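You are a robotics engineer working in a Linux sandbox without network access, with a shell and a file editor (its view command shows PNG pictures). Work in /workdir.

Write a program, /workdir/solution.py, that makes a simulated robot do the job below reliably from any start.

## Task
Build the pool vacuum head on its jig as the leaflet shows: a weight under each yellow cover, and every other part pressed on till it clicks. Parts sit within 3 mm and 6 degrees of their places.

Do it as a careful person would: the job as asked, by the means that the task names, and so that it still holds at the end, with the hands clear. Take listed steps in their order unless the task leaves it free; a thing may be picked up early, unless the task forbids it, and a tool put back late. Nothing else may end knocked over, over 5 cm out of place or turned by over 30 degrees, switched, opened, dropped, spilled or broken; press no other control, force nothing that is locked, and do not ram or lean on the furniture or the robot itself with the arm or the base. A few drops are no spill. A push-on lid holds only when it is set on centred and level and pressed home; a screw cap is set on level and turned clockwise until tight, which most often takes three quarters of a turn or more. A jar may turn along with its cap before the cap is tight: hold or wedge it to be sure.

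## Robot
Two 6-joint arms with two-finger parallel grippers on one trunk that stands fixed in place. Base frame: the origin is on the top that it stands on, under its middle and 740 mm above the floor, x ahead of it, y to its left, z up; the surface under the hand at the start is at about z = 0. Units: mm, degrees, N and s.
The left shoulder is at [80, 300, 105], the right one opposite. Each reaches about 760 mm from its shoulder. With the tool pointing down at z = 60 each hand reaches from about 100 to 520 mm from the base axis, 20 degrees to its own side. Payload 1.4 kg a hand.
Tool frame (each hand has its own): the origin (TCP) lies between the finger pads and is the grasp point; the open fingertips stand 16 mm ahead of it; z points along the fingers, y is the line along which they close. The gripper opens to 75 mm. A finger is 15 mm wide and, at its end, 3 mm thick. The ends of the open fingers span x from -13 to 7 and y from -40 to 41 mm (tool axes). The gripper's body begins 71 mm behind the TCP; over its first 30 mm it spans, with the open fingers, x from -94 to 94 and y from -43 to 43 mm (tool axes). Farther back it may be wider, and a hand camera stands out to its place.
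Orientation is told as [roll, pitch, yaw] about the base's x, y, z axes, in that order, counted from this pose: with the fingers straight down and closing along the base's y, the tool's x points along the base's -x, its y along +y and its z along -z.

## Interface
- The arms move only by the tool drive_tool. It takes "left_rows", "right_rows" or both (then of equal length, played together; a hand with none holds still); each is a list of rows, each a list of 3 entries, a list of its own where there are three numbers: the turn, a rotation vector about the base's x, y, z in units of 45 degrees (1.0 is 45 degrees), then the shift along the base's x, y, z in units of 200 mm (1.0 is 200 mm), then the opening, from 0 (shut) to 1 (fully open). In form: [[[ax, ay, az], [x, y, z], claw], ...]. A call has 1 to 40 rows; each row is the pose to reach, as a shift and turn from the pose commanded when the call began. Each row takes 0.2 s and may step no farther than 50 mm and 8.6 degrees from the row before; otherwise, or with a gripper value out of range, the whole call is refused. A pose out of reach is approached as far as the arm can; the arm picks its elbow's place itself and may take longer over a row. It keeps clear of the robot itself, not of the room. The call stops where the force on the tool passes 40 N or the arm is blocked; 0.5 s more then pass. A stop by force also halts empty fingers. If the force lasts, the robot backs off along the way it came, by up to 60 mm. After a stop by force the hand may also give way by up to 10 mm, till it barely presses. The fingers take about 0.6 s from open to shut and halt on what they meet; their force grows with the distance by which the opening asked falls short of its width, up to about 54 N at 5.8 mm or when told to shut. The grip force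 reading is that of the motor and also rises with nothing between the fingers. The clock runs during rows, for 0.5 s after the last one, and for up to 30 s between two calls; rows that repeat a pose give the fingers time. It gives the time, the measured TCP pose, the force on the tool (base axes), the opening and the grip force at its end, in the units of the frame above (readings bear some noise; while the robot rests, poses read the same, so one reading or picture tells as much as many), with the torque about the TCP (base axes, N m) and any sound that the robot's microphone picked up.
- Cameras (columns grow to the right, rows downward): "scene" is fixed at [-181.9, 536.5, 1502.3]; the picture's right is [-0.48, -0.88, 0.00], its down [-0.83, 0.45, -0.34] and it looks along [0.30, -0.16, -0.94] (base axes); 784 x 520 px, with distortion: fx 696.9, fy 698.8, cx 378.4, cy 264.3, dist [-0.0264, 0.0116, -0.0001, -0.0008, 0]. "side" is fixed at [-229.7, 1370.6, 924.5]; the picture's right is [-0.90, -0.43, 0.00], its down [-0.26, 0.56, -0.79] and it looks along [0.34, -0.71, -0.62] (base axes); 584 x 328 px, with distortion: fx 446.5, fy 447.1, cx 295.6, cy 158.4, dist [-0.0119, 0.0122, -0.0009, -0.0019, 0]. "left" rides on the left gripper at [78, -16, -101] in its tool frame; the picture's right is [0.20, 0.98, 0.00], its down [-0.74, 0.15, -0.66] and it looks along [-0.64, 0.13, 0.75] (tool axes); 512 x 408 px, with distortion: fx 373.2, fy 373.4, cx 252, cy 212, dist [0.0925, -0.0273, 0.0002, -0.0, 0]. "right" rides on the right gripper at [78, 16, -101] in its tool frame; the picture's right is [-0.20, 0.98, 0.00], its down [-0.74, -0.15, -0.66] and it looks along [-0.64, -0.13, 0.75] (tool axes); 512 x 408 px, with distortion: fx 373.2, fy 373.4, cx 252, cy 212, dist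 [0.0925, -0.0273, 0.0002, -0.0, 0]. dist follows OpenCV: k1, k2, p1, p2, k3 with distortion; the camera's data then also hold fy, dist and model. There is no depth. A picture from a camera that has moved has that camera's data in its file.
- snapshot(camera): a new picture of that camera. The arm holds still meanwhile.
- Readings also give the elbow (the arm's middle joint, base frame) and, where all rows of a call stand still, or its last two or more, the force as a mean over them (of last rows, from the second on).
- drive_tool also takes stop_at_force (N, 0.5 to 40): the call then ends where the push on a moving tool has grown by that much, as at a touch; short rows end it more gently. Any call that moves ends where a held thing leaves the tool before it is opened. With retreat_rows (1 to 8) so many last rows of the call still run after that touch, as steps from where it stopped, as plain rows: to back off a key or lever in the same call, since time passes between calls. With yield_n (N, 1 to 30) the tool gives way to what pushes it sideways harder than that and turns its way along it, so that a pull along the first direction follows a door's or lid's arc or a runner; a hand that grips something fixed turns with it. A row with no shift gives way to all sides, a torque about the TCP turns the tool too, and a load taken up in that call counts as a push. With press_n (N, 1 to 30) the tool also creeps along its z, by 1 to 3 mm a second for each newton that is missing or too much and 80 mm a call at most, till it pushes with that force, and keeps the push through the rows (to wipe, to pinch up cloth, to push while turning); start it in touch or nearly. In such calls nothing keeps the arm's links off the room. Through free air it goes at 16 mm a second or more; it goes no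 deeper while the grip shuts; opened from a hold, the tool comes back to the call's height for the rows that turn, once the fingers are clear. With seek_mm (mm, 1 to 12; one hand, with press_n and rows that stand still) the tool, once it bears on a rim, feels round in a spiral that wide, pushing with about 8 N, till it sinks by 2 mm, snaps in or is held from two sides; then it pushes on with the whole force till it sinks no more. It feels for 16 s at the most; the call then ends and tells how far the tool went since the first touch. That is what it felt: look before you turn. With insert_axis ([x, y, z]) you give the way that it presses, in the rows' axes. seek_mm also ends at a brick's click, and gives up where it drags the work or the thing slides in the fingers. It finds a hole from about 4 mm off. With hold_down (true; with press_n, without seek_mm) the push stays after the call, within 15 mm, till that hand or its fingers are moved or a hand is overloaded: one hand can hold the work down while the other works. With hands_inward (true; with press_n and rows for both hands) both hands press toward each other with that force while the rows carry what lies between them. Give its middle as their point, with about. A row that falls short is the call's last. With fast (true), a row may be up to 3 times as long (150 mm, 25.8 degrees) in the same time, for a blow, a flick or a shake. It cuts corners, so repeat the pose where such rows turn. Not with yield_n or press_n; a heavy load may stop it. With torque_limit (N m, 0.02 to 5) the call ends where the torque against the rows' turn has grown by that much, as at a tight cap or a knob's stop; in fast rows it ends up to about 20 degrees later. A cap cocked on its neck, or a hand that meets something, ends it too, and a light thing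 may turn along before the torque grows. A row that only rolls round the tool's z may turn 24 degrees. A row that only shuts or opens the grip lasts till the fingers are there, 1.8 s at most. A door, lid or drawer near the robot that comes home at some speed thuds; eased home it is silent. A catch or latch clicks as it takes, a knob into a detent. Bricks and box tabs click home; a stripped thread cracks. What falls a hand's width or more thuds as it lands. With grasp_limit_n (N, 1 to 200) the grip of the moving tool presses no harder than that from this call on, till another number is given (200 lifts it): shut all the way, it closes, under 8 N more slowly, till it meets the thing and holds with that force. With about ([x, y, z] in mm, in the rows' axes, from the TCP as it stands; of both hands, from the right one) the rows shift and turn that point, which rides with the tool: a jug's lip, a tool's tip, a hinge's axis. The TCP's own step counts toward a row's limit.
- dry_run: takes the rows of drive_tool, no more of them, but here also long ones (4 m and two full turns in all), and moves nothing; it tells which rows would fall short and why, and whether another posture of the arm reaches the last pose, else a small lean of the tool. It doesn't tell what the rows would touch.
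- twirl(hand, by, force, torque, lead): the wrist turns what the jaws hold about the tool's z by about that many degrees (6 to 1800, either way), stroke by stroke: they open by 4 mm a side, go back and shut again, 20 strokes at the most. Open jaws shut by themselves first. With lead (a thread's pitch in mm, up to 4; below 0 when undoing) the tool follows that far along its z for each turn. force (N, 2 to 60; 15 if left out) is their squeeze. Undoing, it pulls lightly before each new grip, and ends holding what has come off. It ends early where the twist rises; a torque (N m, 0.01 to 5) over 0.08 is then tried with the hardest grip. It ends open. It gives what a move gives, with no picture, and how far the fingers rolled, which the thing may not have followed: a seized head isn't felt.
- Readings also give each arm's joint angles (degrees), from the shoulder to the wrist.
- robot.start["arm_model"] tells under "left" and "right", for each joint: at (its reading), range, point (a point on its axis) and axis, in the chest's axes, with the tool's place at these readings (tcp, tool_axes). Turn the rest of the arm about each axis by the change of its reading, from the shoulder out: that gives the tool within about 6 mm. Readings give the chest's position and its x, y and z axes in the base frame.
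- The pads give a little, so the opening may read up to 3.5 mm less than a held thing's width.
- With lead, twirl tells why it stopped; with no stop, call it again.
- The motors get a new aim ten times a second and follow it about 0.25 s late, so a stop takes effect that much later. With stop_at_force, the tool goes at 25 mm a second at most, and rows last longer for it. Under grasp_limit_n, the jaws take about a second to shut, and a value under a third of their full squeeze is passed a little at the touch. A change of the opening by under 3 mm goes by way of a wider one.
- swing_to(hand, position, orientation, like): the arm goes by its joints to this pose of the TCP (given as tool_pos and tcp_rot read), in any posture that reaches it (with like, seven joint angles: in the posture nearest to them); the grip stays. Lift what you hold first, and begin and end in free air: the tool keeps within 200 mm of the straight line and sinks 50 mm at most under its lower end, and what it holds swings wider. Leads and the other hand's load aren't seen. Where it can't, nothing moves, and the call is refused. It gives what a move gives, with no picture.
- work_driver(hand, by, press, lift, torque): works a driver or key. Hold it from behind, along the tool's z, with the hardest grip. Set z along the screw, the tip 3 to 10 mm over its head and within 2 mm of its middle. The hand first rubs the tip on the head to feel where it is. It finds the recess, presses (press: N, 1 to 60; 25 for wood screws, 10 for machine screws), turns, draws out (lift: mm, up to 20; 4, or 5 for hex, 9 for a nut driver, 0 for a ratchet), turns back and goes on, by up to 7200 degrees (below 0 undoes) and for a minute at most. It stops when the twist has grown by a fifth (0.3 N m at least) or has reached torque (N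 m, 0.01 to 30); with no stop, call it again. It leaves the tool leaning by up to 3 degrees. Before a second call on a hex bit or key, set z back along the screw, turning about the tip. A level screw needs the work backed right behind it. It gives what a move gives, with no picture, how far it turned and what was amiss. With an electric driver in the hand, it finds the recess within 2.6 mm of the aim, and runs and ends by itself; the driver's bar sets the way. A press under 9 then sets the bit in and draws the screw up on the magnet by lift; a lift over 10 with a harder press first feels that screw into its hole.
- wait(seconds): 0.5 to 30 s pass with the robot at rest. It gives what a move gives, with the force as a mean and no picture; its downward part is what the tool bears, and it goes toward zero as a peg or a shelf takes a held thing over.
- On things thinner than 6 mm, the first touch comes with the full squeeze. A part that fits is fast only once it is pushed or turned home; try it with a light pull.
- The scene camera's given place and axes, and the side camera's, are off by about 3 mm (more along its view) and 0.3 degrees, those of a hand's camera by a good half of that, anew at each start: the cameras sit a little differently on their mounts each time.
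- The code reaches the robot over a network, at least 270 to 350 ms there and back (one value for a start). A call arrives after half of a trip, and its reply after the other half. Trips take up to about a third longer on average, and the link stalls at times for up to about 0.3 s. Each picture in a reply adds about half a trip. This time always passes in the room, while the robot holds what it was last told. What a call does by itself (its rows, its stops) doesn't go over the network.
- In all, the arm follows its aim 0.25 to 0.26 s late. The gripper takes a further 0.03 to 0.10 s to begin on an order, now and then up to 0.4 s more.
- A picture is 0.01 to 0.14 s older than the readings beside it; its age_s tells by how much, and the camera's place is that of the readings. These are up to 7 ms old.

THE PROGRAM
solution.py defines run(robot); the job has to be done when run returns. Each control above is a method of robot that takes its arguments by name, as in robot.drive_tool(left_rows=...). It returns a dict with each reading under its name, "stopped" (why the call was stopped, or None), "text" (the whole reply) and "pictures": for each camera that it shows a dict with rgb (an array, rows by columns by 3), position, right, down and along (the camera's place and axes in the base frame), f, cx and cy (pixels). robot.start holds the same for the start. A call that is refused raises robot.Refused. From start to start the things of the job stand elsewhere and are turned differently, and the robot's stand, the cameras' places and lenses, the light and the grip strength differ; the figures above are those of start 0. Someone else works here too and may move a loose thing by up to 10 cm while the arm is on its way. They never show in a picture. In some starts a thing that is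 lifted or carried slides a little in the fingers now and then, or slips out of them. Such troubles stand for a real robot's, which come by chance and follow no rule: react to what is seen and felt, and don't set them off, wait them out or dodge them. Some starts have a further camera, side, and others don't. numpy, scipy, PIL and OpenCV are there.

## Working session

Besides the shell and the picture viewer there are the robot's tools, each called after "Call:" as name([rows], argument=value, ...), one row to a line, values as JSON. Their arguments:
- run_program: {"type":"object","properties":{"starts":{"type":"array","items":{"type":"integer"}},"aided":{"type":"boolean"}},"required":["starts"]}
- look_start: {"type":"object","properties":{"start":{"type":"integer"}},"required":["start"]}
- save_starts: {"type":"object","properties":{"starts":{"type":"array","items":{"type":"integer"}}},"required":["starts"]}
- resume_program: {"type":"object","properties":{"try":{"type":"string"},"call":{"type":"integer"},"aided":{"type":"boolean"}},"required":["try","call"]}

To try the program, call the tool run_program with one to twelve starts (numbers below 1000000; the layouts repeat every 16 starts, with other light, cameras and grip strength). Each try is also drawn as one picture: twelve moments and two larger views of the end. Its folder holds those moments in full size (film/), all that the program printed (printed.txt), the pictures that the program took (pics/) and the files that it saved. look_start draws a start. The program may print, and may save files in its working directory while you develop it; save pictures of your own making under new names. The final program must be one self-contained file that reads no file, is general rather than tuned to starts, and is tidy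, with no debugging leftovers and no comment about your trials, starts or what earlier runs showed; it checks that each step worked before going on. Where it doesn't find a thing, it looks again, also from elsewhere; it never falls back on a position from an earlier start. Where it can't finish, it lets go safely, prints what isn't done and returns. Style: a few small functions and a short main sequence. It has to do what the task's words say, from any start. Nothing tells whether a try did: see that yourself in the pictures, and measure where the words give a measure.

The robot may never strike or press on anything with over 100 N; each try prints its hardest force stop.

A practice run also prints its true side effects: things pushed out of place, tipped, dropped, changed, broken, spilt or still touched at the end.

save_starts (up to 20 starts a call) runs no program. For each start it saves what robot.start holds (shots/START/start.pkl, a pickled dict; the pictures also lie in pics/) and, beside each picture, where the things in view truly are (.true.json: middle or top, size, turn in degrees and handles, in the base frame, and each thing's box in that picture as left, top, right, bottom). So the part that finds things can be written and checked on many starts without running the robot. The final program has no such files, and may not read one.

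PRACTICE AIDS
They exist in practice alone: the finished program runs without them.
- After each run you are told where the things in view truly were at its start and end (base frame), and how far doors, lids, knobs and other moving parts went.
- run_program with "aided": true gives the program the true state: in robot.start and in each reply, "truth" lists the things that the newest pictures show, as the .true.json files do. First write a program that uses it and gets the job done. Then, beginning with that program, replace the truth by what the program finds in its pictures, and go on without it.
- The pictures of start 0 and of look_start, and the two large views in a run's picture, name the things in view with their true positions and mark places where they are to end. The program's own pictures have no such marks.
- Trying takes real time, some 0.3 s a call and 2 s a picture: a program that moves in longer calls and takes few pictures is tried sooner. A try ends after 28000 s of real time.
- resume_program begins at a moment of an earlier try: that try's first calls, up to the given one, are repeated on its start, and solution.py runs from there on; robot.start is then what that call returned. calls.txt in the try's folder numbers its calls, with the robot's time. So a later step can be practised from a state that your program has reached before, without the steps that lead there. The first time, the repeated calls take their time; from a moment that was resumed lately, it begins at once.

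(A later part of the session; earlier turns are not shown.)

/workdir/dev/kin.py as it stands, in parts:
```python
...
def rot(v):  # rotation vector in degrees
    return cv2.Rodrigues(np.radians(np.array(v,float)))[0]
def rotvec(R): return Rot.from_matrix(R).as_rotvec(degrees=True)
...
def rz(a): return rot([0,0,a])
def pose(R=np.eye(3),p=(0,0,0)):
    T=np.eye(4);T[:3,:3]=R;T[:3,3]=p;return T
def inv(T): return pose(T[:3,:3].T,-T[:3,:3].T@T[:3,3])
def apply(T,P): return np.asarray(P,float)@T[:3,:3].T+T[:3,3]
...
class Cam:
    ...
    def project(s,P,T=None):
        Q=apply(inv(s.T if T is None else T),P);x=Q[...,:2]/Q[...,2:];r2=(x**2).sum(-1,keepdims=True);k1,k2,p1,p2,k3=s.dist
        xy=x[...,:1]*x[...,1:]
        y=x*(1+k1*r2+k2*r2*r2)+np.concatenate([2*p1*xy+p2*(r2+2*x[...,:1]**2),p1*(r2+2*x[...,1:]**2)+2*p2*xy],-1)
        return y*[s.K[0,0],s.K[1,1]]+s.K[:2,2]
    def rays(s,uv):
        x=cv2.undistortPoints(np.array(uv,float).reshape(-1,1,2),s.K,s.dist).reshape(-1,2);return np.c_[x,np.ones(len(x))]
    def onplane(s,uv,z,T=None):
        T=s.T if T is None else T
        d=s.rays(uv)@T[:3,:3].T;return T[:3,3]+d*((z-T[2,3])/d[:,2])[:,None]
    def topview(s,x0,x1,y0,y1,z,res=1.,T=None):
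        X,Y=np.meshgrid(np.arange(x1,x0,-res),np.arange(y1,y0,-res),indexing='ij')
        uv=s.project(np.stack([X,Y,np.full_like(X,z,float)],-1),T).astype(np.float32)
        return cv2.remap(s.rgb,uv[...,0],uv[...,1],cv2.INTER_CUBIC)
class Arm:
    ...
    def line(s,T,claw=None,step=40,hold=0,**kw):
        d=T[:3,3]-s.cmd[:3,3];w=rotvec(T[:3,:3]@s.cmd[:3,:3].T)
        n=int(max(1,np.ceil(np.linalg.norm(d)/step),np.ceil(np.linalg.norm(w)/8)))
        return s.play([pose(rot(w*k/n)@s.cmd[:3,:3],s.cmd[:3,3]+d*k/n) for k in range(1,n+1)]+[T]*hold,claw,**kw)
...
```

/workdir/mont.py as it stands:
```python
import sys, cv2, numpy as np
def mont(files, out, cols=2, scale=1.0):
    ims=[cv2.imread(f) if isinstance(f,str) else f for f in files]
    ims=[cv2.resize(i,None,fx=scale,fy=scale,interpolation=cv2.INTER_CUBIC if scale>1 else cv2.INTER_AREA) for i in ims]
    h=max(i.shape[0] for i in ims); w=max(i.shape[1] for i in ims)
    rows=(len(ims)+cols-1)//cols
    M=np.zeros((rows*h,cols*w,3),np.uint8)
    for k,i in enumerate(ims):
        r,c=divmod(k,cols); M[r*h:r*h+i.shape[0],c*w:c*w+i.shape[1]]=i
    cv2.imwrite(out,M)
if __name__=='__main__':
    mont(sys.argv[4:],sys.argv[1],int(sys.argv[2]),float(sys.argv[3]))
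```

View /workdir/v/a.png

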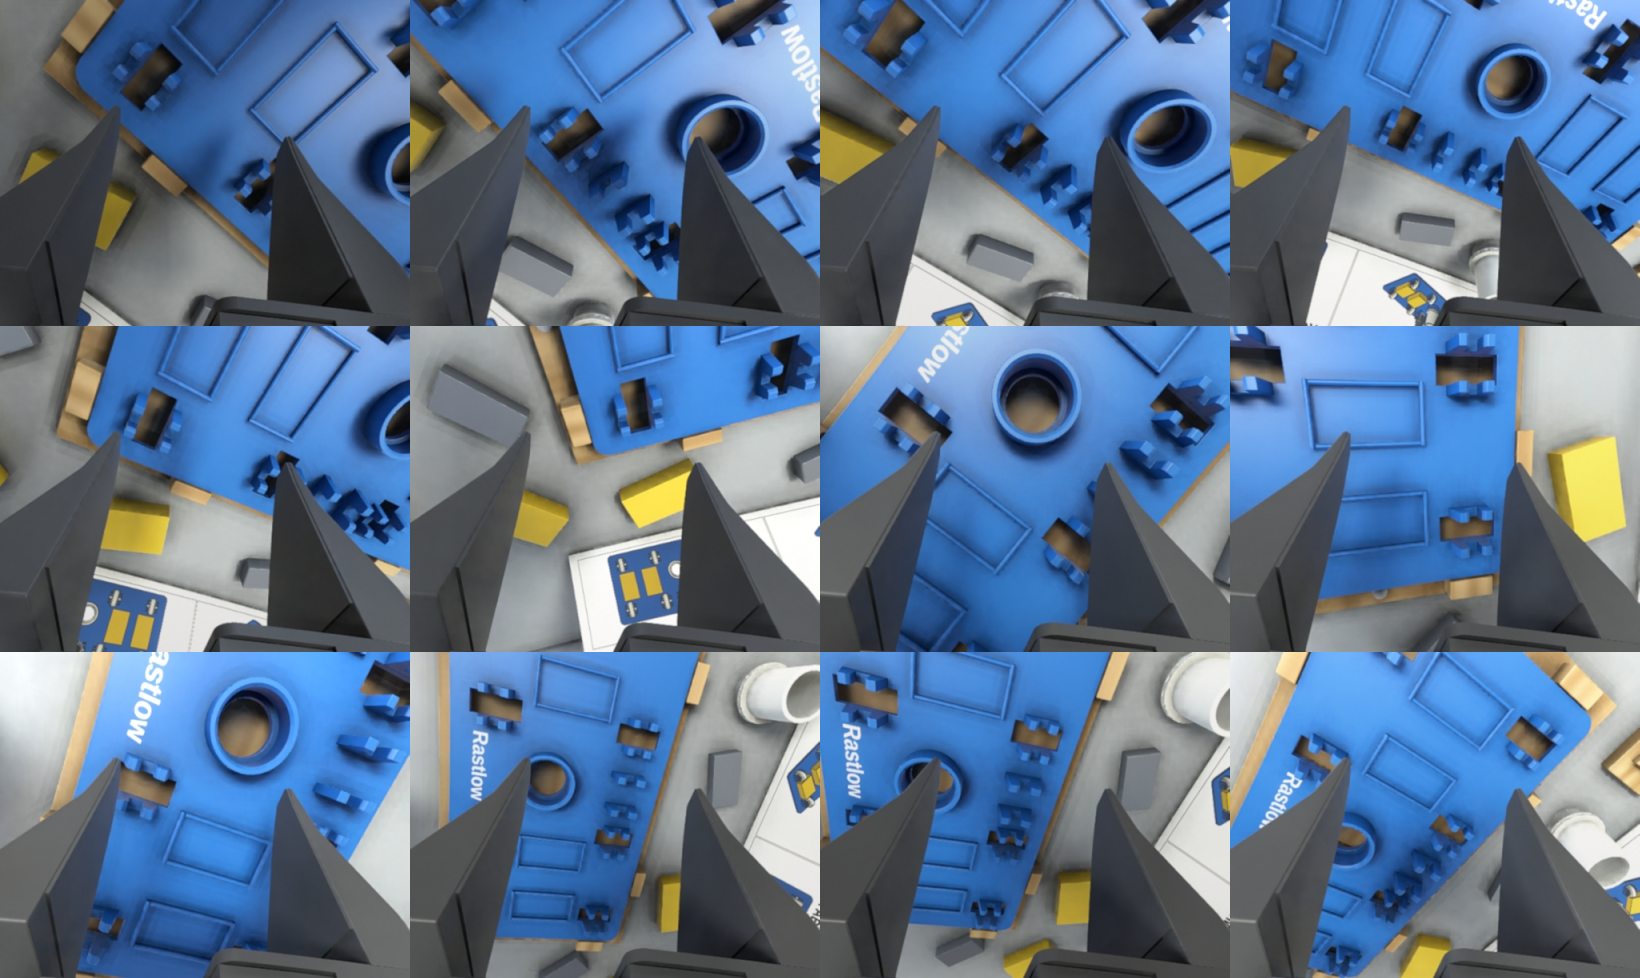

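View /workdir/v/b.png

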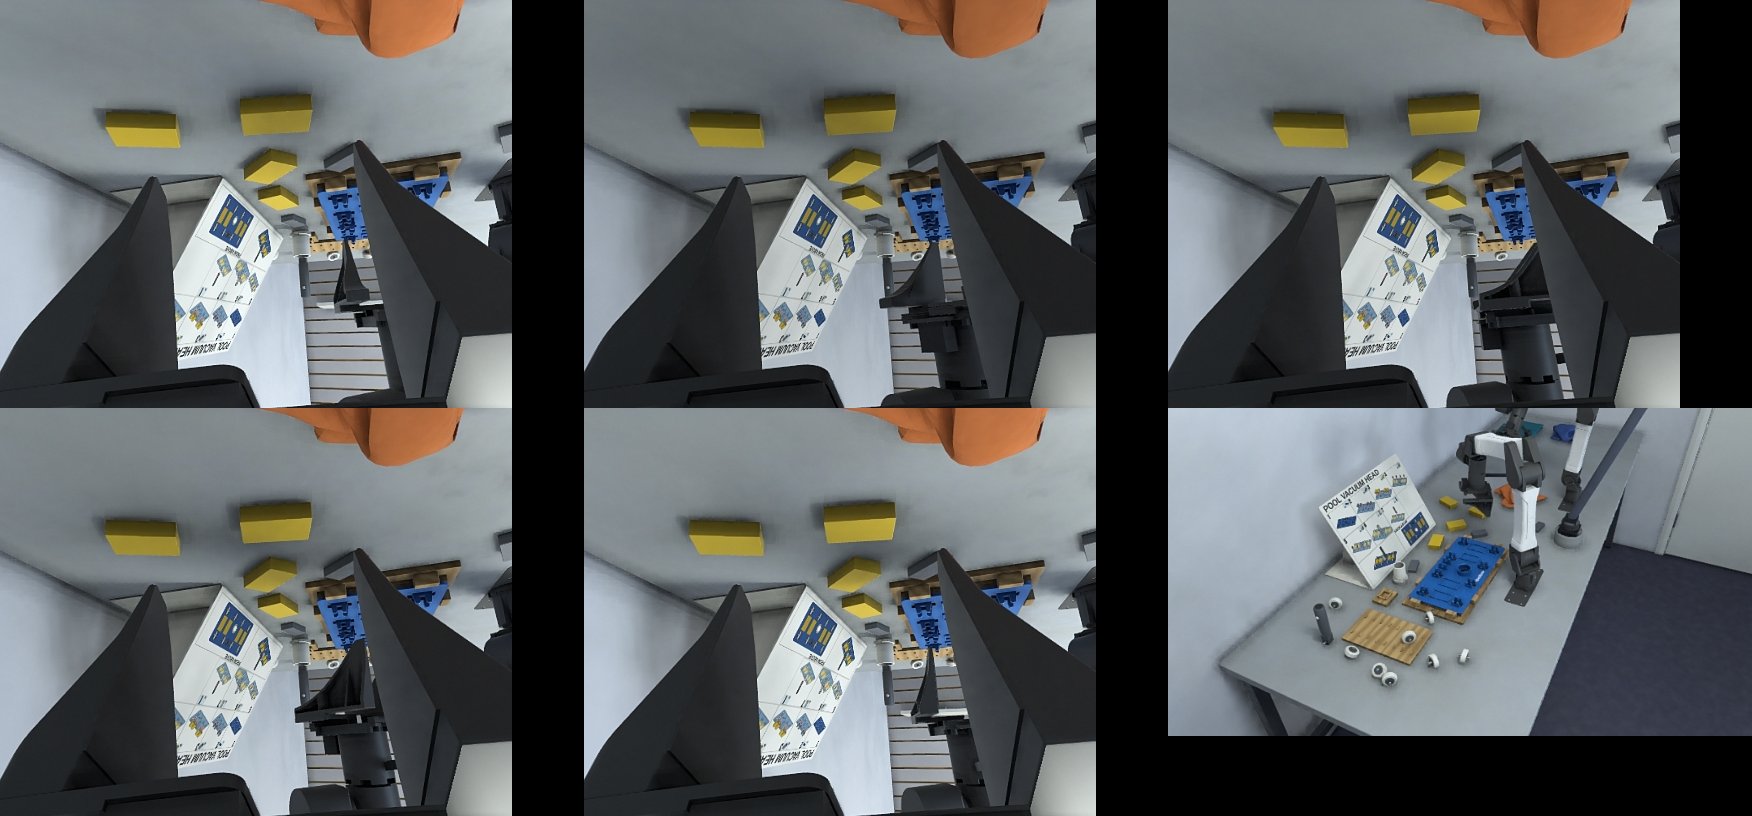

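```bash
cd /workdir; cat > t3.py <<'E'
import sys;sys.path.insert(0,'dev')
from kin import *
import pickle
from mont import mont
L,R=pickle.load(open('runs/004_start0/log.pkl','rb'))
ims=[]
for k in (9,15,6,12):
    c=Cam(L[k]['pic']);print(c.T[:3,3]);im=c.topview(150,390,140,540,18,.5).copy()
    for x in range(160,390,20): cv2.putText(im,str(x),(0,int((390-x)/.5)),0,.4,(255,0,0));cv2.line(im,(0,int((390-x)/.5)),(20,int((390-x)/.5)),(255,0,0))
    for y in range(140,540,20): cv2.putText(im,str(y),(int((540-y)/.5),10),0,.4,(255,0,0));cv2.line(im,(int((540-y)/.5),0),(int((540-y)/.5),20),(255,0,0))
    ims.append(im[...,::-1])
mont(ims,'v/a.png',2)
mont([L[k]['pic']['rgb'][:300,:,::-1] for k in (1,6)],'v/b.png',1,2.6)
E
python3 t3.py
```

```text
[252.5 426.9 284.1]
[202.6 409.2 267.3]
[261.6 312.8 206.8]
[254.5 505.7 217.2]
```

View /workdir/v/a.png

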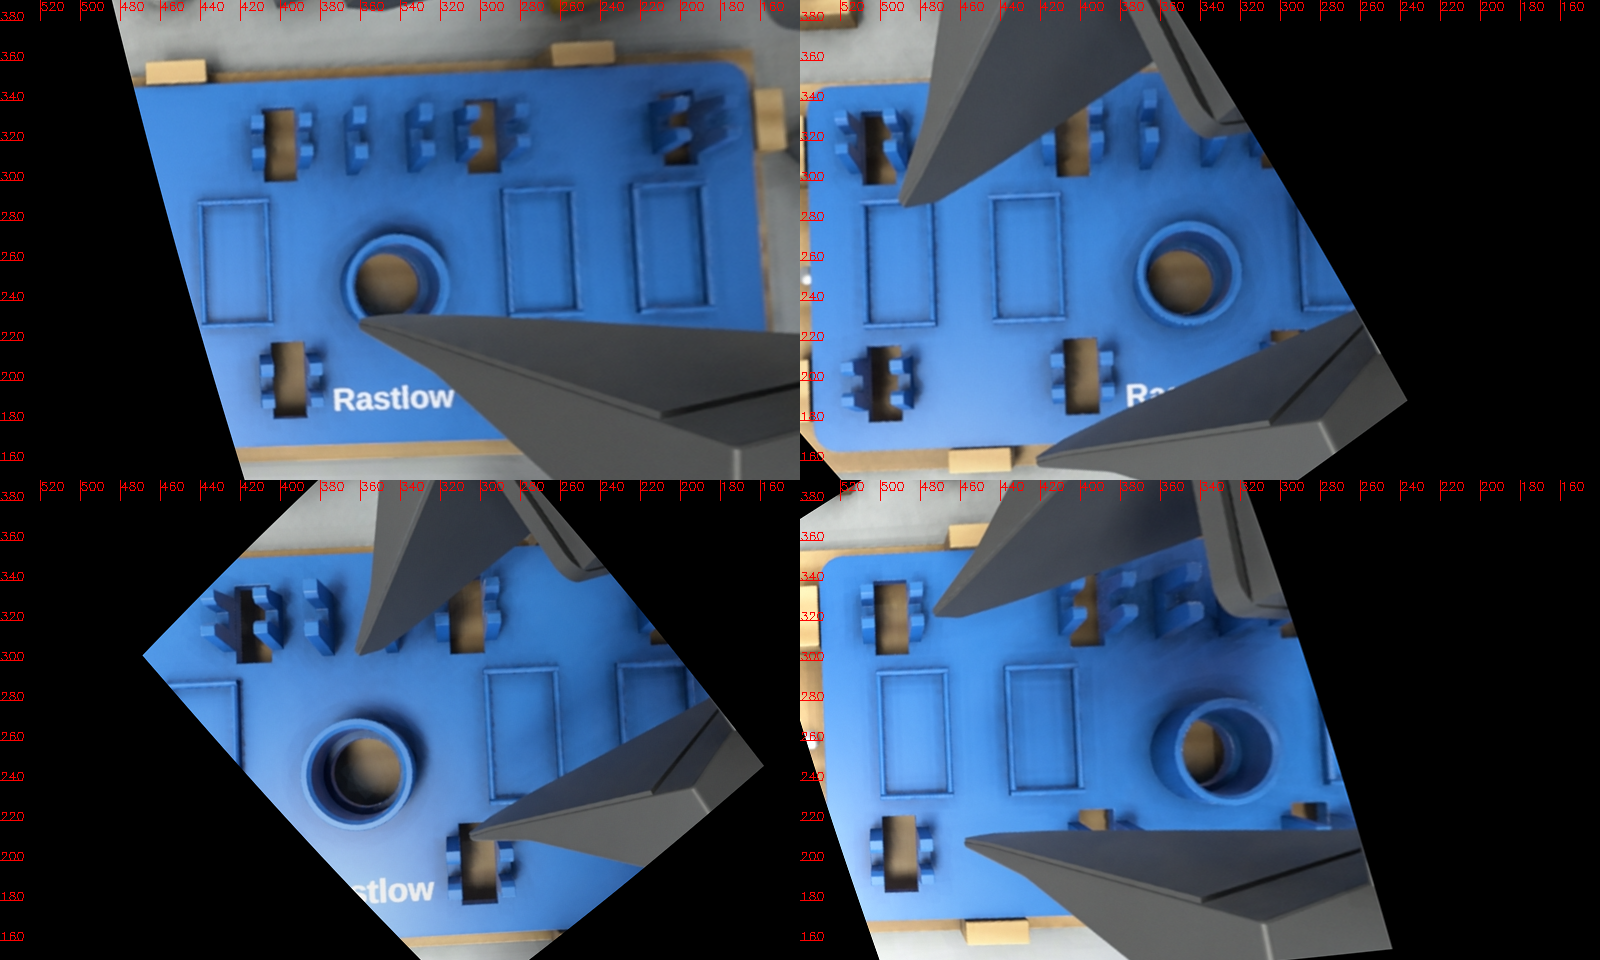

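View /workdir/v/b.png

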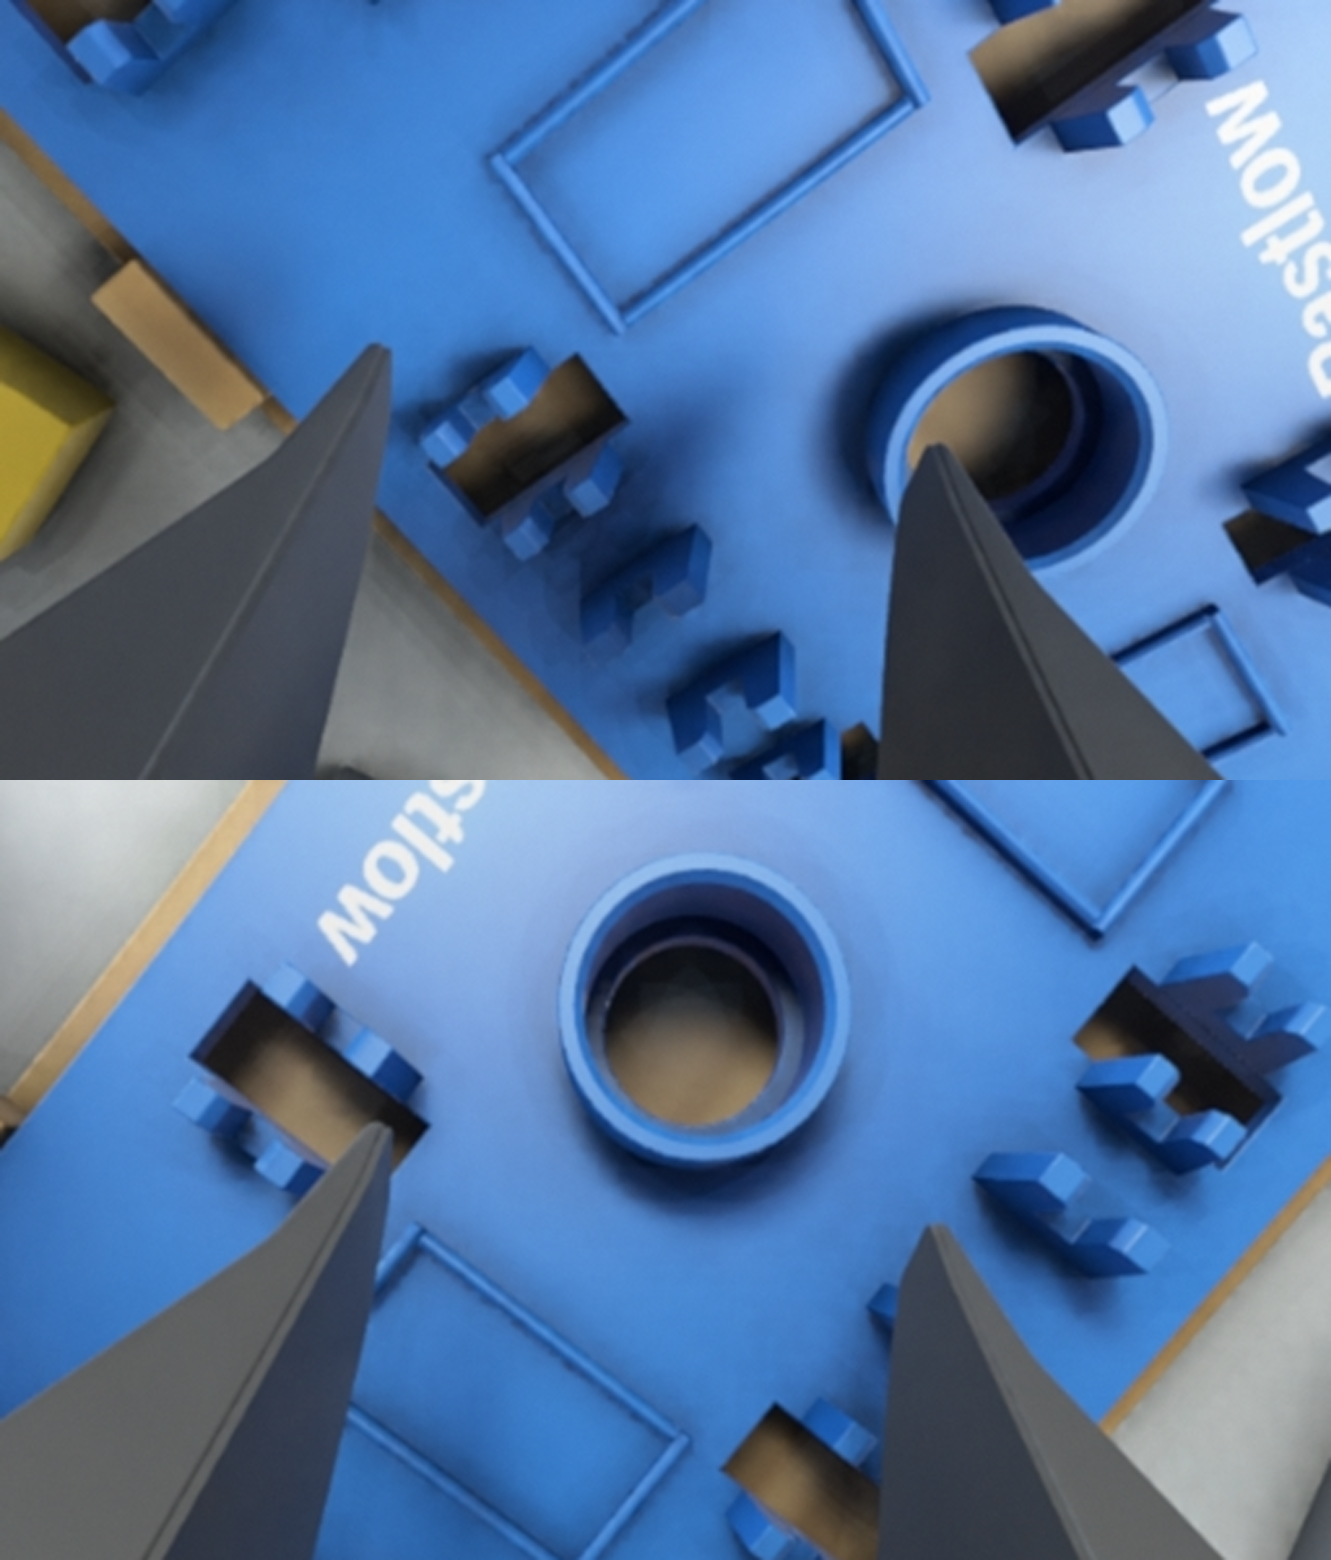

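```bash
cd /workdir; cat > dev/eng.py <<'E'
from kin import *
from scipy.spatial import ConvexHull
BLUE,WOOD,YELLOW,STEEL,WHITE,DARK,TABLE,METAL,FINGER,BLACK=range(10)
PAINT=np.array([[65,135,215],[175,135,85],[215,180,35],[112,115,120],[225,222,215],[75,78,84],[150,152,150],[150,150,155],[55,55,55],[45,47,52]],float)
def unit(v):
    v=np.asarray(v,float);return v/np.maximum(np.linalg.norm(v,axis=-1,keepdims=True),1e-9)
def box(x,y,z):
    x,y,z=[(-v/2,v/2) if np.isscalar(v) else v for v in (x,y,z)]
    return np.array([[a,b,c] for a in x for b in y for c in z],float)
def turned(*profile,n=28):
    a=np.arange(n)*2*np.pi/n
    return np.array([[r*np.cos(t),r*np.sin(t),z] for r,z in profile for t in a])
class Hull:
    def __init__(s,pts,step=2.):
        h=ConvexHull(pts);s.planes=np.unique(h.equations.round(5),axis=0);s.pts=pts[h.vertices]
        s.mid=(pts.max(0)+pts.min(0))/2;s.radius=np.linalg.norm(pts-s.mid,axis=1).max();rows=[]
        for f,(tri,nb) in enumerate(zip(h.simplices,h.neighbors)):
            for k,g in enumerate(nb):
                n1,n2=h.equations[f,:3],h.equations[g,:3]
                if g>f and n1@n2<.9999:
                    a,b=pts[np.delete(tri,k)];L=np.linalg.norm(b-a);m=max(1,int(L/step))
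                    rows+=[np.r_[a+(b-a)*(i+.5)/m,(b-a)/L,n1,n2] for i in range(m)]
        s.edges=np.array(rows).reshape(-1,4,3)
    def span(s,o,d):
        den=d@s.planes[:,:3].T;t=-(s.planes[:,:3]@o+s.planes[:,3])/np.where(np.abs(den)<1e-9,1e-9,den)
        tin,tout=np.where(den<=-1e-9,t,-1e9),np.where(den>-1e-9,t,1e9)
        return tin.max(1),tout.min(1),tin.argmax(1),tout.argmin(1)
class Model:
    def __init__(s): s.solids=[]
    def add(s,pts,paint,*holes,edges=True):
        s.solids.append((Hull(pts),paint,[Hull(h) for h in holes],edges))
        s.edges=np.concatenate([h.edges for b,_,hs,e in s.solids if e for h in [b]+hs] or [np.zeros((0,4,3))]);return s
    def cast(s,o,d):
        T,P,N=np.full(len(d),1e9),np.full(len(d),-1),np.zeros((len(d),3))
        for body,paint,holes,_ in s.solids:
            c=body.mid-o;i=np.flatnonzero((d@c)**2>c@c-body.radius**2)
            if not len(i): continue
            t,end,f,_=body.span(o,d[i]);n=body.planes[f,:3]
            for h in holes:
                a,b,_,g=h.span(o,d[i]);thru=(a<=t)&(t<b);t=np.where(thru,b,t);n=np.where(thru[:,None],-h.planes[g,:3],n)
            k=(t<end)&(t>0)&(t<T[i]);i=i[k];T[i],P[i],N[i]=t[k],paint,n[k]
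        return T,P,N
def cast(scene,d,up):
    """scene: [(model, pose in camera)], d unit rays -> depth, colour, index of thing"""
    T,C,W,M=np.full(len(d),1e9),np.tile(PAINT[TABLE]*.85,(len(d),1)),np.full(len(d),-1),np.full(len(d),TABLE)
    for j,(m,X) in enumerate(scene):
        t,p,n=m.cast(-X[:3,:3].T@X[:3,3],d@X[:3,:3]);k=t<T
        T[k],W[k],M[k]=t[k],j,p[k];C[k]=PAINT[p[k]]*(.62+.38*np.clip(n[k]@X[:3,:3].T@up,-.3,1))[:,None]
    return T,C,W,M
def render(cam,scene,up,s=1):
    h,w=cam.rgb.shape[:2];uv=np.stack(np.meshgrid(np.arange(0,w,s),np.arange(0,h,s)),-1)
    return cast(scene,unit(cam.rays(uv.reshape(-1,2))),up)[1].reshape(uv.shape[0],-1,3).astype(np.uint8)
I4=np.eye(4)
def samples(cam,model,X,others,up,mask=None,off=1.2):
    E=model.edges;P=apply(X,E[:,0]);V=E[:,1:]@X[:3,:3].T
    f1,f2=(V[:,1]*P).sum(1)<0,(V[:,2]*P).sum(1)<0
    k=((f1!=f2)|((V[:,1]*V[:,2]).sum(1)<.85))&(P[:,2]>25);E,P,V=E[k],P[k],V[k]
    uv=cam.project(P,I4);h,w=cam.rgb.shape[:2]
    k=(uv>4).all(1)&(uv<[w-5,h-5]).all(1)&(np.abs(P[:,:2])<P[:,2:]).all(1)&(np.abs((unit(P)*V[:,0]).sum(1))<.95)
    if mask is not None: k[k]=~mask[uv[k,1].astype(int),uv[k,0].astype(int)]
    E,P,V=E[k],P[k],V[k]
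    n=unit(np.cross(P,V[:,0]))*off/cam.K[0,0];r=np.linalg.norm(P,axis=1);d=unit(P)
    T,C,W,M=[a.reshape(2,len(P),*a.shape[1:]) for a in cast([(model,X)]+others,unit(np.r_[d+n,d-n]),up)]
    step=C[0]-C[1];size=np.linalg.norm(step,axis=1);tol=3+r*.012
    k=(T.min(0)>r-tol)&((np.abs(T-r)<tol)&(W==0)).any(0)&(size>15)
    return dict(P=E[k,0],D=E[k,1],step=unit(step[k]),size=size[k],paint=M[:,k].T)
def search(cam,S,X,reach):
    P=apply(X,S['P']);D=S['D']@X[:3,:3].T;uv=cam.project(P,I4)
    n=unit(cam.project(P+.1*unit(np.cross(P,D)),I4)-uv);t=n[:,::-1]*[1,-1]
    k=np.arange(-int(reach)-2,int(reach)+3)
    if not hasattr(cam,'img'): cam.img=cv2.GaussianBlur(cam.rgb.astype(np.float32),(0,0),.6)
    line=0
    for a in (-1.5,0,1.5):
        m=(uv[:,None]+a*t[:,None]+k[None,:,None]*n[:,None]).astype(np.float32)
        line=line+cv2.remap(cam.img,m,None,cv2.INTER_LINEAR,borderMode=cv2.BORDER_REPLICATE)/3
    line=(line*S['step'][:,None]).sum(2);g=line[:,2:]-line[:,:-2]
    a,b,c=g[:,:-2],g[:,1:-1],g[:,2:];k=k[2:-2]
    peak=(b>=a)&(b>c)&(b>3)
    score=np.where(peak,np.sqrt(np.maximum(b,0))*np.exp(-.5*(k/(.8*reach))**2),0);j=score.argmax(1);i=np.arange(len(j))
    a,b,c=a[i,j],b[i,j],c[i,j];ok=peak[i,j]
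    e=k[j]+np.where(ok,.5*(a-c)/np.minimum(a-2*b+c,-1e-6),0)
    return uv+e[:,None]*n,n,e,np.where(ok,np.clip(b/25,0,1),0)
def nudge(v): return pose(rot(v[3:]),v[:3])
def jac(cam,P,X,n):
    """pixel shift along n per mm and degree of a nudge in the model's frame"""
    Q=apply(X,P);f=cam.K[0,0]
    g=(np.c_[n,-(n*Q[:,:2]).sum(1)/Q[:,2]]*f/Q[:,2:])@X[:3,:3]
    return np.c_[g,np.cross(P,g)*np.pi/180]
def fit(cam,model,X,info,others=(),up=None,mask=None,reaches=(8,5,3,2),X0=None,only=None):
    X0=X if X0 is None else X0
    up=cam.T[2,:3] if up is None else up
    for reach in reaches:
        S=samples(cam,model,X,list(others),up,mask)
        if only is not None:
            k=only(S,reach);S={a:v[k] for a,v in S.items()}
        if len(S['P'])<8: return X,0,S,info
        for _ in range(3):
            q,n,e,w=search(cam,S,X,reach)
            for _ in range(3):
                e=((q-cam.project(apply(X,S['P']),I4))*n).sum(1);J=jac(cam,S['P'],X,n);W=w/(1+(e/(.25*reach))**2)*.3
                D=inv(X0)@X;H=J.T@(J*W[:,None])+info
                X=X@nudge(np.linalg.solve(H,J.T@(W*e)-info@np.r_[D[:3,3],rotvec(D[:3,:3])]))
    q,n,e,w=search(cam,S,X,2);S['e'],S['w']=e,w
    return X,np.mean(w*(np.abs(e)<1.2)),S,H
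def draw(cam,S,X,z=2,im=None):
    if im is None: im=cv2.resize(cam.rgb[...,::-1],None,fx=z,fy=z,interpolation=cv2.INTER_CUBIC)
    good=(S['w']>.2)&(np.abs(S['e'])<1.2) if 'e' in S else np.ones(len(S['P']),bool)
    for p,g in zip((cam.project(apply(X,S['P']),I4)+.5)*z-.5,good): cv2.circle(im,tuple((p*16).astype(int).tolist()),12,(0,255,0) if g else (0,0,255),-1,cv2.LINE_AA,4)
    return im
E
cat > dev/geo.py <<'E'
from eng import *
PG=dict(L=180,W=90,cr=12,th=5,wx=58,wy1=51,wy2=147,wl=18.5,ww=8.3,py1=75,py2=137,pl=31,pw=17,pt=2,ph=3,ro=26,ri=21,rc=22.5,rh=18,rx=-5,hr=16,cl=13,ct=6,ch=14,cs=3.5,cc=3,cb=4,hy=13,ht=6,hh=20,hl=14,hs=4,hb=8,hx=58)
def plate_model(g=PG):
    class G: pass
    G=G();G.__dict__.update(g);m=Model()
    corner=turned((G.cr,-G.th),(G.cr,0));corner[:,:2]+=np.sign(corner[:,:2]+1e-6)*[G.W-G.cr,G.L-G.cr]
    corner=np.r_[corner,corner*[-1,1,1],corner*[1,-1,1],corner*[-1,-1,1]]
    wheels=[(x,y) for x in (G.wx,-G.wx) for y in (-G.wy2,-G.wy1,G.wy1,G.wy2)]
    m.add(corner,BLUE,*[box(2*G.wl,2*G.ww,(-G.th-.01,.01))+[x,y,0] for x,y in wheels],turned((G.hr,-G.th-.01),(G.hr,.01))+[G.rx,0,0])
    m.add(turned((G.ro,0),(G.ro,G.rh))+[G.rx,0,0],BLUE,turned((G.ri,G.rh-1.5),(G.rc,G.rh+.01))+[G.rx,0,0],turned((G.ri,-.01),(G.ri,G.rh-1.49))+[G.rx,0,0])
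    for y in (-G.py2,-G.py1,G.py1,G.py2):
        m.add(box(2*G.pl,2*G.pw,(0,G.ph))+[0,y,0],BLUE,box(2*(G.pl-G.pt),2*(G.pw-G.pt),(-.01,G.ph+.01))+[0,y,0])
    def clip(x,y,y0,t,l,h,s,b):
        for sy in (-1,1):
            m.add(box(2*s,(y0,y0+t),(0,b))*[1,sy,1]+[x,y,0],BLUE)
            for sx in (-1,1):
                m.add(np.r_[box((s,l),(y0,y0+t),(0,h-G.cc)),box((s+G.cc,l),(y0,y0+t),(0,h))]*[sx,sy,1]+[x,y,0],BLUE)
    for x,y in wheels: clip(x,y,G.ww,G.ct,G.cl,G.ch,G.cs,G.cb)
    clip(G.hx,0,G.hy,G.ht,G.hl,G.hh,G.hs,G.hb)
    m.add(box(204,396,(-22,-12)),WOOD,edges=False)
    for s in (-1,1):
        for t in (-1,1):
            m.add(box((90.5,101),(90,120),(-12,2))*[s,t,1],WOOD,edges=False).add(box((45,75),(180.5,192),(-12,2))*[s,t,1],WOOD,edges=False)
    return m
def finger_mask(cam):
    m=np.zeros(cam.rgb.shape[:2],np.uint8)
    cv2.fillPoly(m,[np.array([[0,235],[110,175],[145,128],[155,132],[98,408],[0,408]]),np.array([[358,168],[367,170],[420,265],[512,350],[512,408],[250,408],[270,368],[335,372],[338,230]])],1)
    return cv2.dilate(m,np.ones((13,13)))>0
def blueness(rgb):
    f=rgb.astype(np.float32);return (f[...,2]-f[...,0])/(f[...,2]+f[...,0]+20)
E
cat > t4.py <<'E'
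import sys;sys.path.insert(0,'dev')
from geo import *
import pickle,time
from mont import mont
L,R=pickle.load(open('runs/004_start0/log.pkl','rb'))
t=time.time();M=plate_model();print(time.time()-t,len(M.edges))
def coarse(cam,P0,mask):
    sm=cv2.resize((blueness(cam.rgb)>.15).astype(np.float32),None,fx=.25,fy=.25,interpolation=cv2.INTER_AREA)
    uv=np.stack(np.meshgrid(np.arange(128)*4+1.5,np.arange(102)*4+1.5),-1).reshape(-1,2);k=~mask[uv[:,1].astype(int),uv[:,0].astype(int)]
    P=apply(inv(P0),cam.onplane(uv[k],P0[2,3]))[:,:2];b=sm.ravel()[k]-.5;near=np.abs(P).max(1)<260;P,b=P[near],b[near]
    tpl=-np.ones((300,300),np.float32);tpl[105:195,60:240]=1
    for x in (58,-58):
        for y in(-147,-51,51,147): tpl[150+(x-18)//2:150+(x+18)//2,150+(y-8)//2:150+(y+8)//2]=-2
    cv2.circle(tpl,(150,148),8,-1,-1)
    best=(-1e9,)
    for a in np.arange(-8,8.1,1):
        Q=(P@rz(a)[:2,:2]/2+150).astype(int)[:, :]-20;k=((Q>=0)&(Q<260)).all(1);im=np.zeros((260,260),np.float32);np.add.at(im,tuple(Q[k].T),b[k])
        r=cv2.matchTemplate(tpl,im,cv2.TM_CCORR);i=np.unravel_index(r.argmax(),r.shape)
        best=max(best,(r.max(),a,(i[0]-20)*2,(i[1]-20)*2))
    return P0@pose(rz(best[1]))@pose(p=[-best[2],-best[3],0])
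info=np.diag(1/np.array([20,20,8,3,3,5.])**2)
def strong(S,reach): return ((S['paint']!=BLUE).any(1))|(reach<5)
if __name__=='__main__':
  ims=[];out={}
  for s,P0 in ((0,[268,345,22]),(3,[268,348,22]),(6,[310,405,22])):
    L,R=pickle.load(open(f'runs/004_start{s}/log.pkl','rb'))
    for k in range(36):
        cam=Cam(L[k]['pic']);mask=finger_mask(cam);t=time.time()
        P=coarse(cam,pose(p=P0),mask);X=inv(cam.T)@P
        X,sc,S,H=fit(cam,M,X,info,mask=mask,reaches=(20,12,8,5,3,2),only=strong);out[s,k]=X
        if k%6==0: print(s,k,'%.2f'%sc,len(S['P']),(cam.T@X)[:3,3],rotvec((cam.T@X)[:3,:3]),'%.2f'%(time.time()-t))
        if s==0 and k in(1,6,8,9): ims.append(draw(cam,S,X,1.7))
  mont(ims,'v/a.png',2);pickle.dump(out,open('poses.pkl','wb'))
E
python3 t4.py
```

```text
0.5980105400085449 7164
0 0 0.43 594 [257.68 346.37  33.93] [-0.99  3.81  2.97] 0.44
0 6 0.37 1023 [259.26 355.59  30.85] [0.86 2.59 2.65] 0.60
0 12 0.38 1214 [267.79 347.58  25.41] [-0.64  0.74  1.93] 0.61
0 18 0.59 1103 [271.77 339.54  29.25] [-2.03  1.13  2.51] 0.57
0 24 0.54 1865 [259.53 342.58  23.79] [-2.46  2.51  2.09] 0.76
0 30 0.45 1216 [254.68 350.7   25.71] [-1.17  3.47  2.05] 0.50
3 0 0.38 763 [263.78 346.43  28.86] [-3.86  2.49 -0.15] 0.41
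3 6 0.39 1119 [260.47 352.36  28.08] [-0.75  5.73  0.36] 0.44
3 12 0.41 1230 [260.95 340.95  25.69] [-2.98  2.76 -1.29] 0.50
3 18 0.66 1037 [267.47 332.78  30.18] [-2.64  0.84 -1.03] 0.43
3 24 0.53 1894 [263.17 338.71  22.99] [-2.95  2.19 -1.43] 0.68
3 30 0.52 1235 [261.69 348.91  22.75] [-2.06  4.25 -1.22] 0.71
6 0 0.45 842 [310.98 397.73  26.66] [-1.97  2.37  0.6 ] 0.72
6 6 0.35 844 [311.5  404.78  23.9 ] [-2.52  1.99  0.8 ] 0.58
6 12 0.54 1237 [313.53 394.19  21.74] [-0.61  2.19 -0.04] 0.93
6 18 0.60 1614 [315.18 389.04  25.38] [-1.46  1.36  0.09] 0.63
6 24 0.60 2507 [311.35 393.82  20.5 ] [-1.74  2.07 -0.39] 0.95
6 30 0.59 1269 [310.25 400.67  23.65] [-0.27  2.97  0.02] 0.57
```

View /workdir/v/a.png

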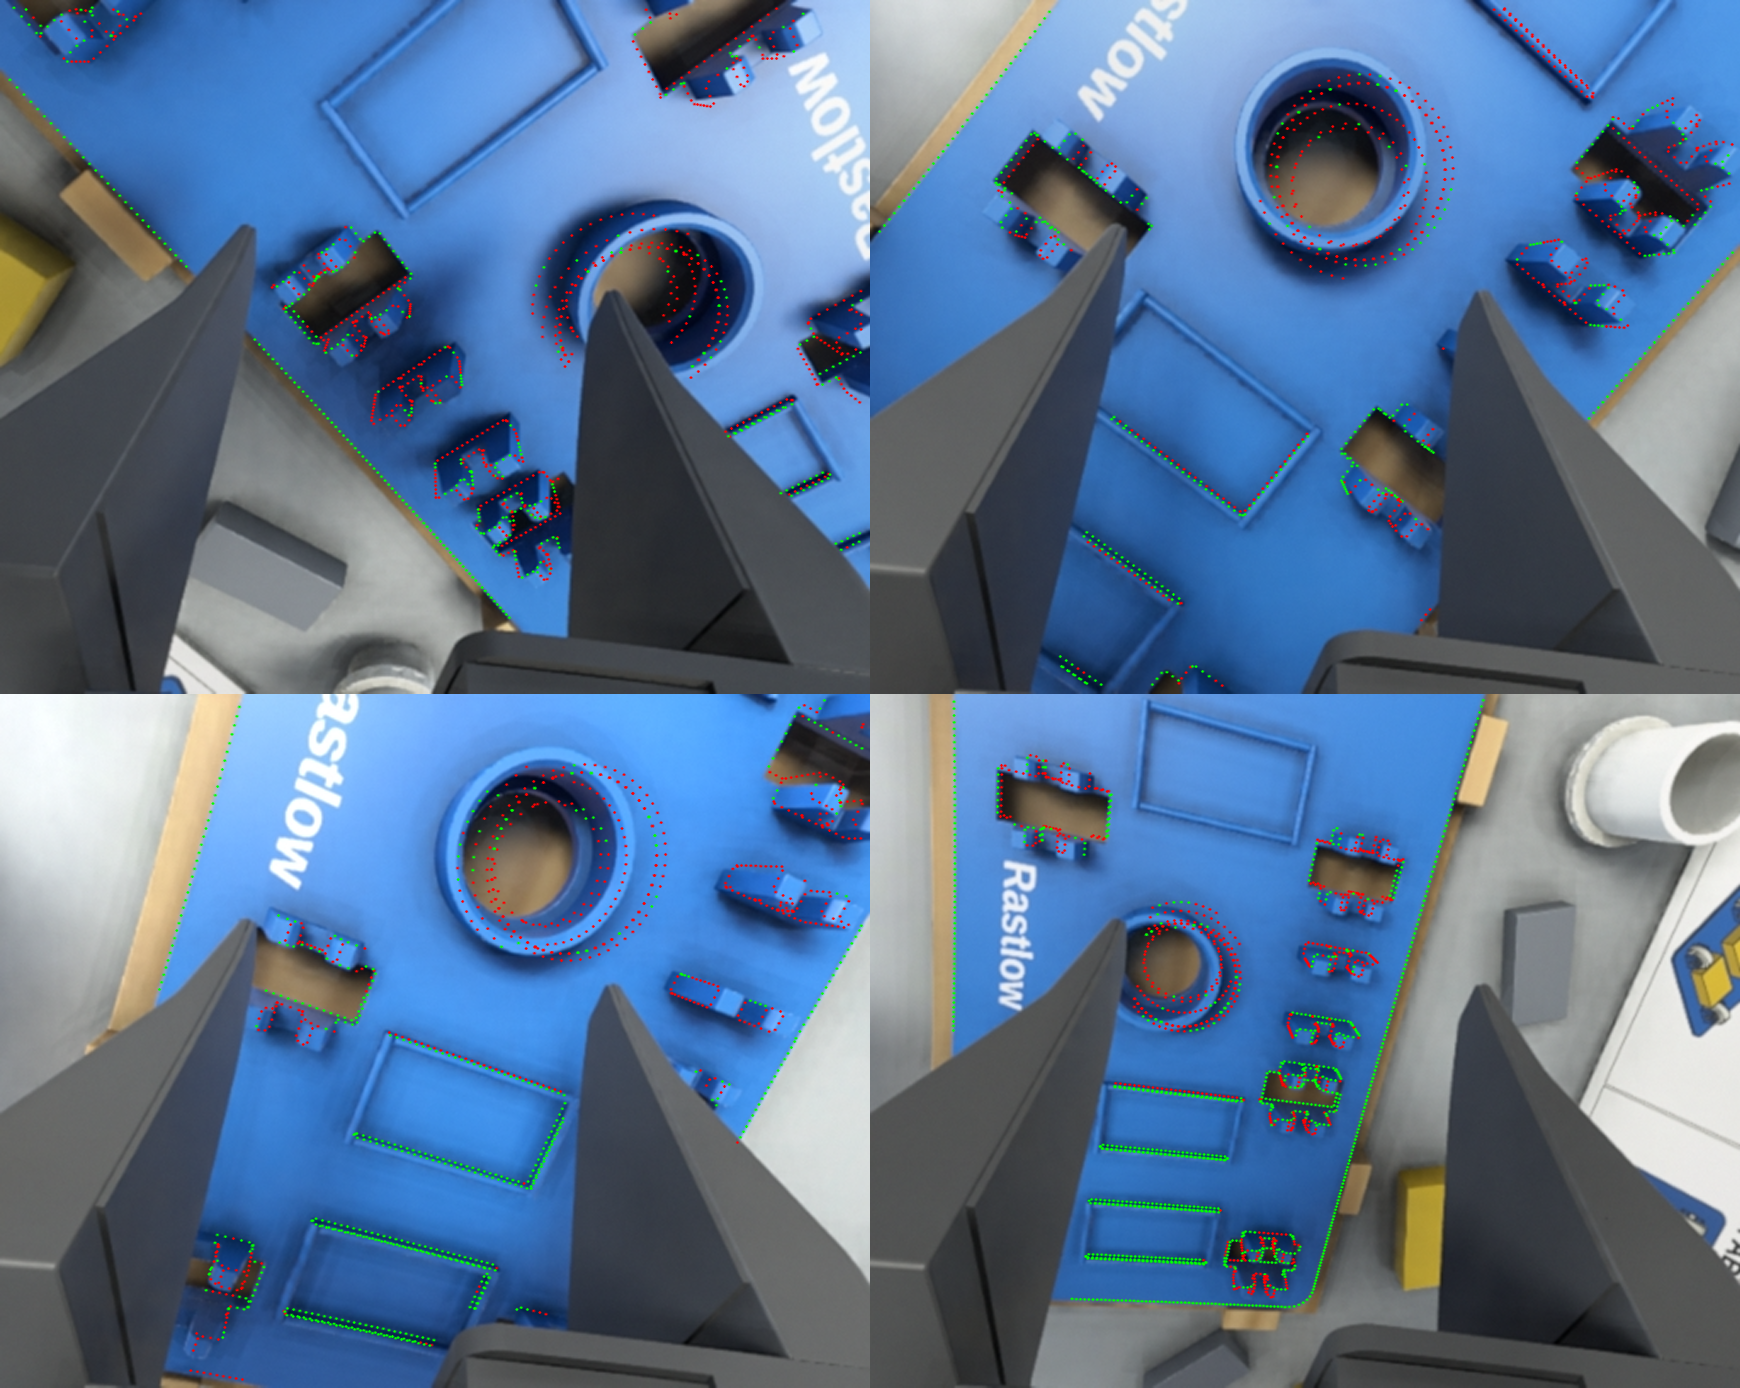

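```bash
cd /workdir; python3 -c "
import cv2
from mont import mont
a=[cv2.imread(f'runs/003_start0/pics/0{k}_left.png')[:210] for k in (14,16,18,21)]
mont([cv2.convertScaleAbs(i[::-1,::-1],alpha=1.5) for i in a],'v/a.png',2,1.7)"
```

```text
(no output)
```

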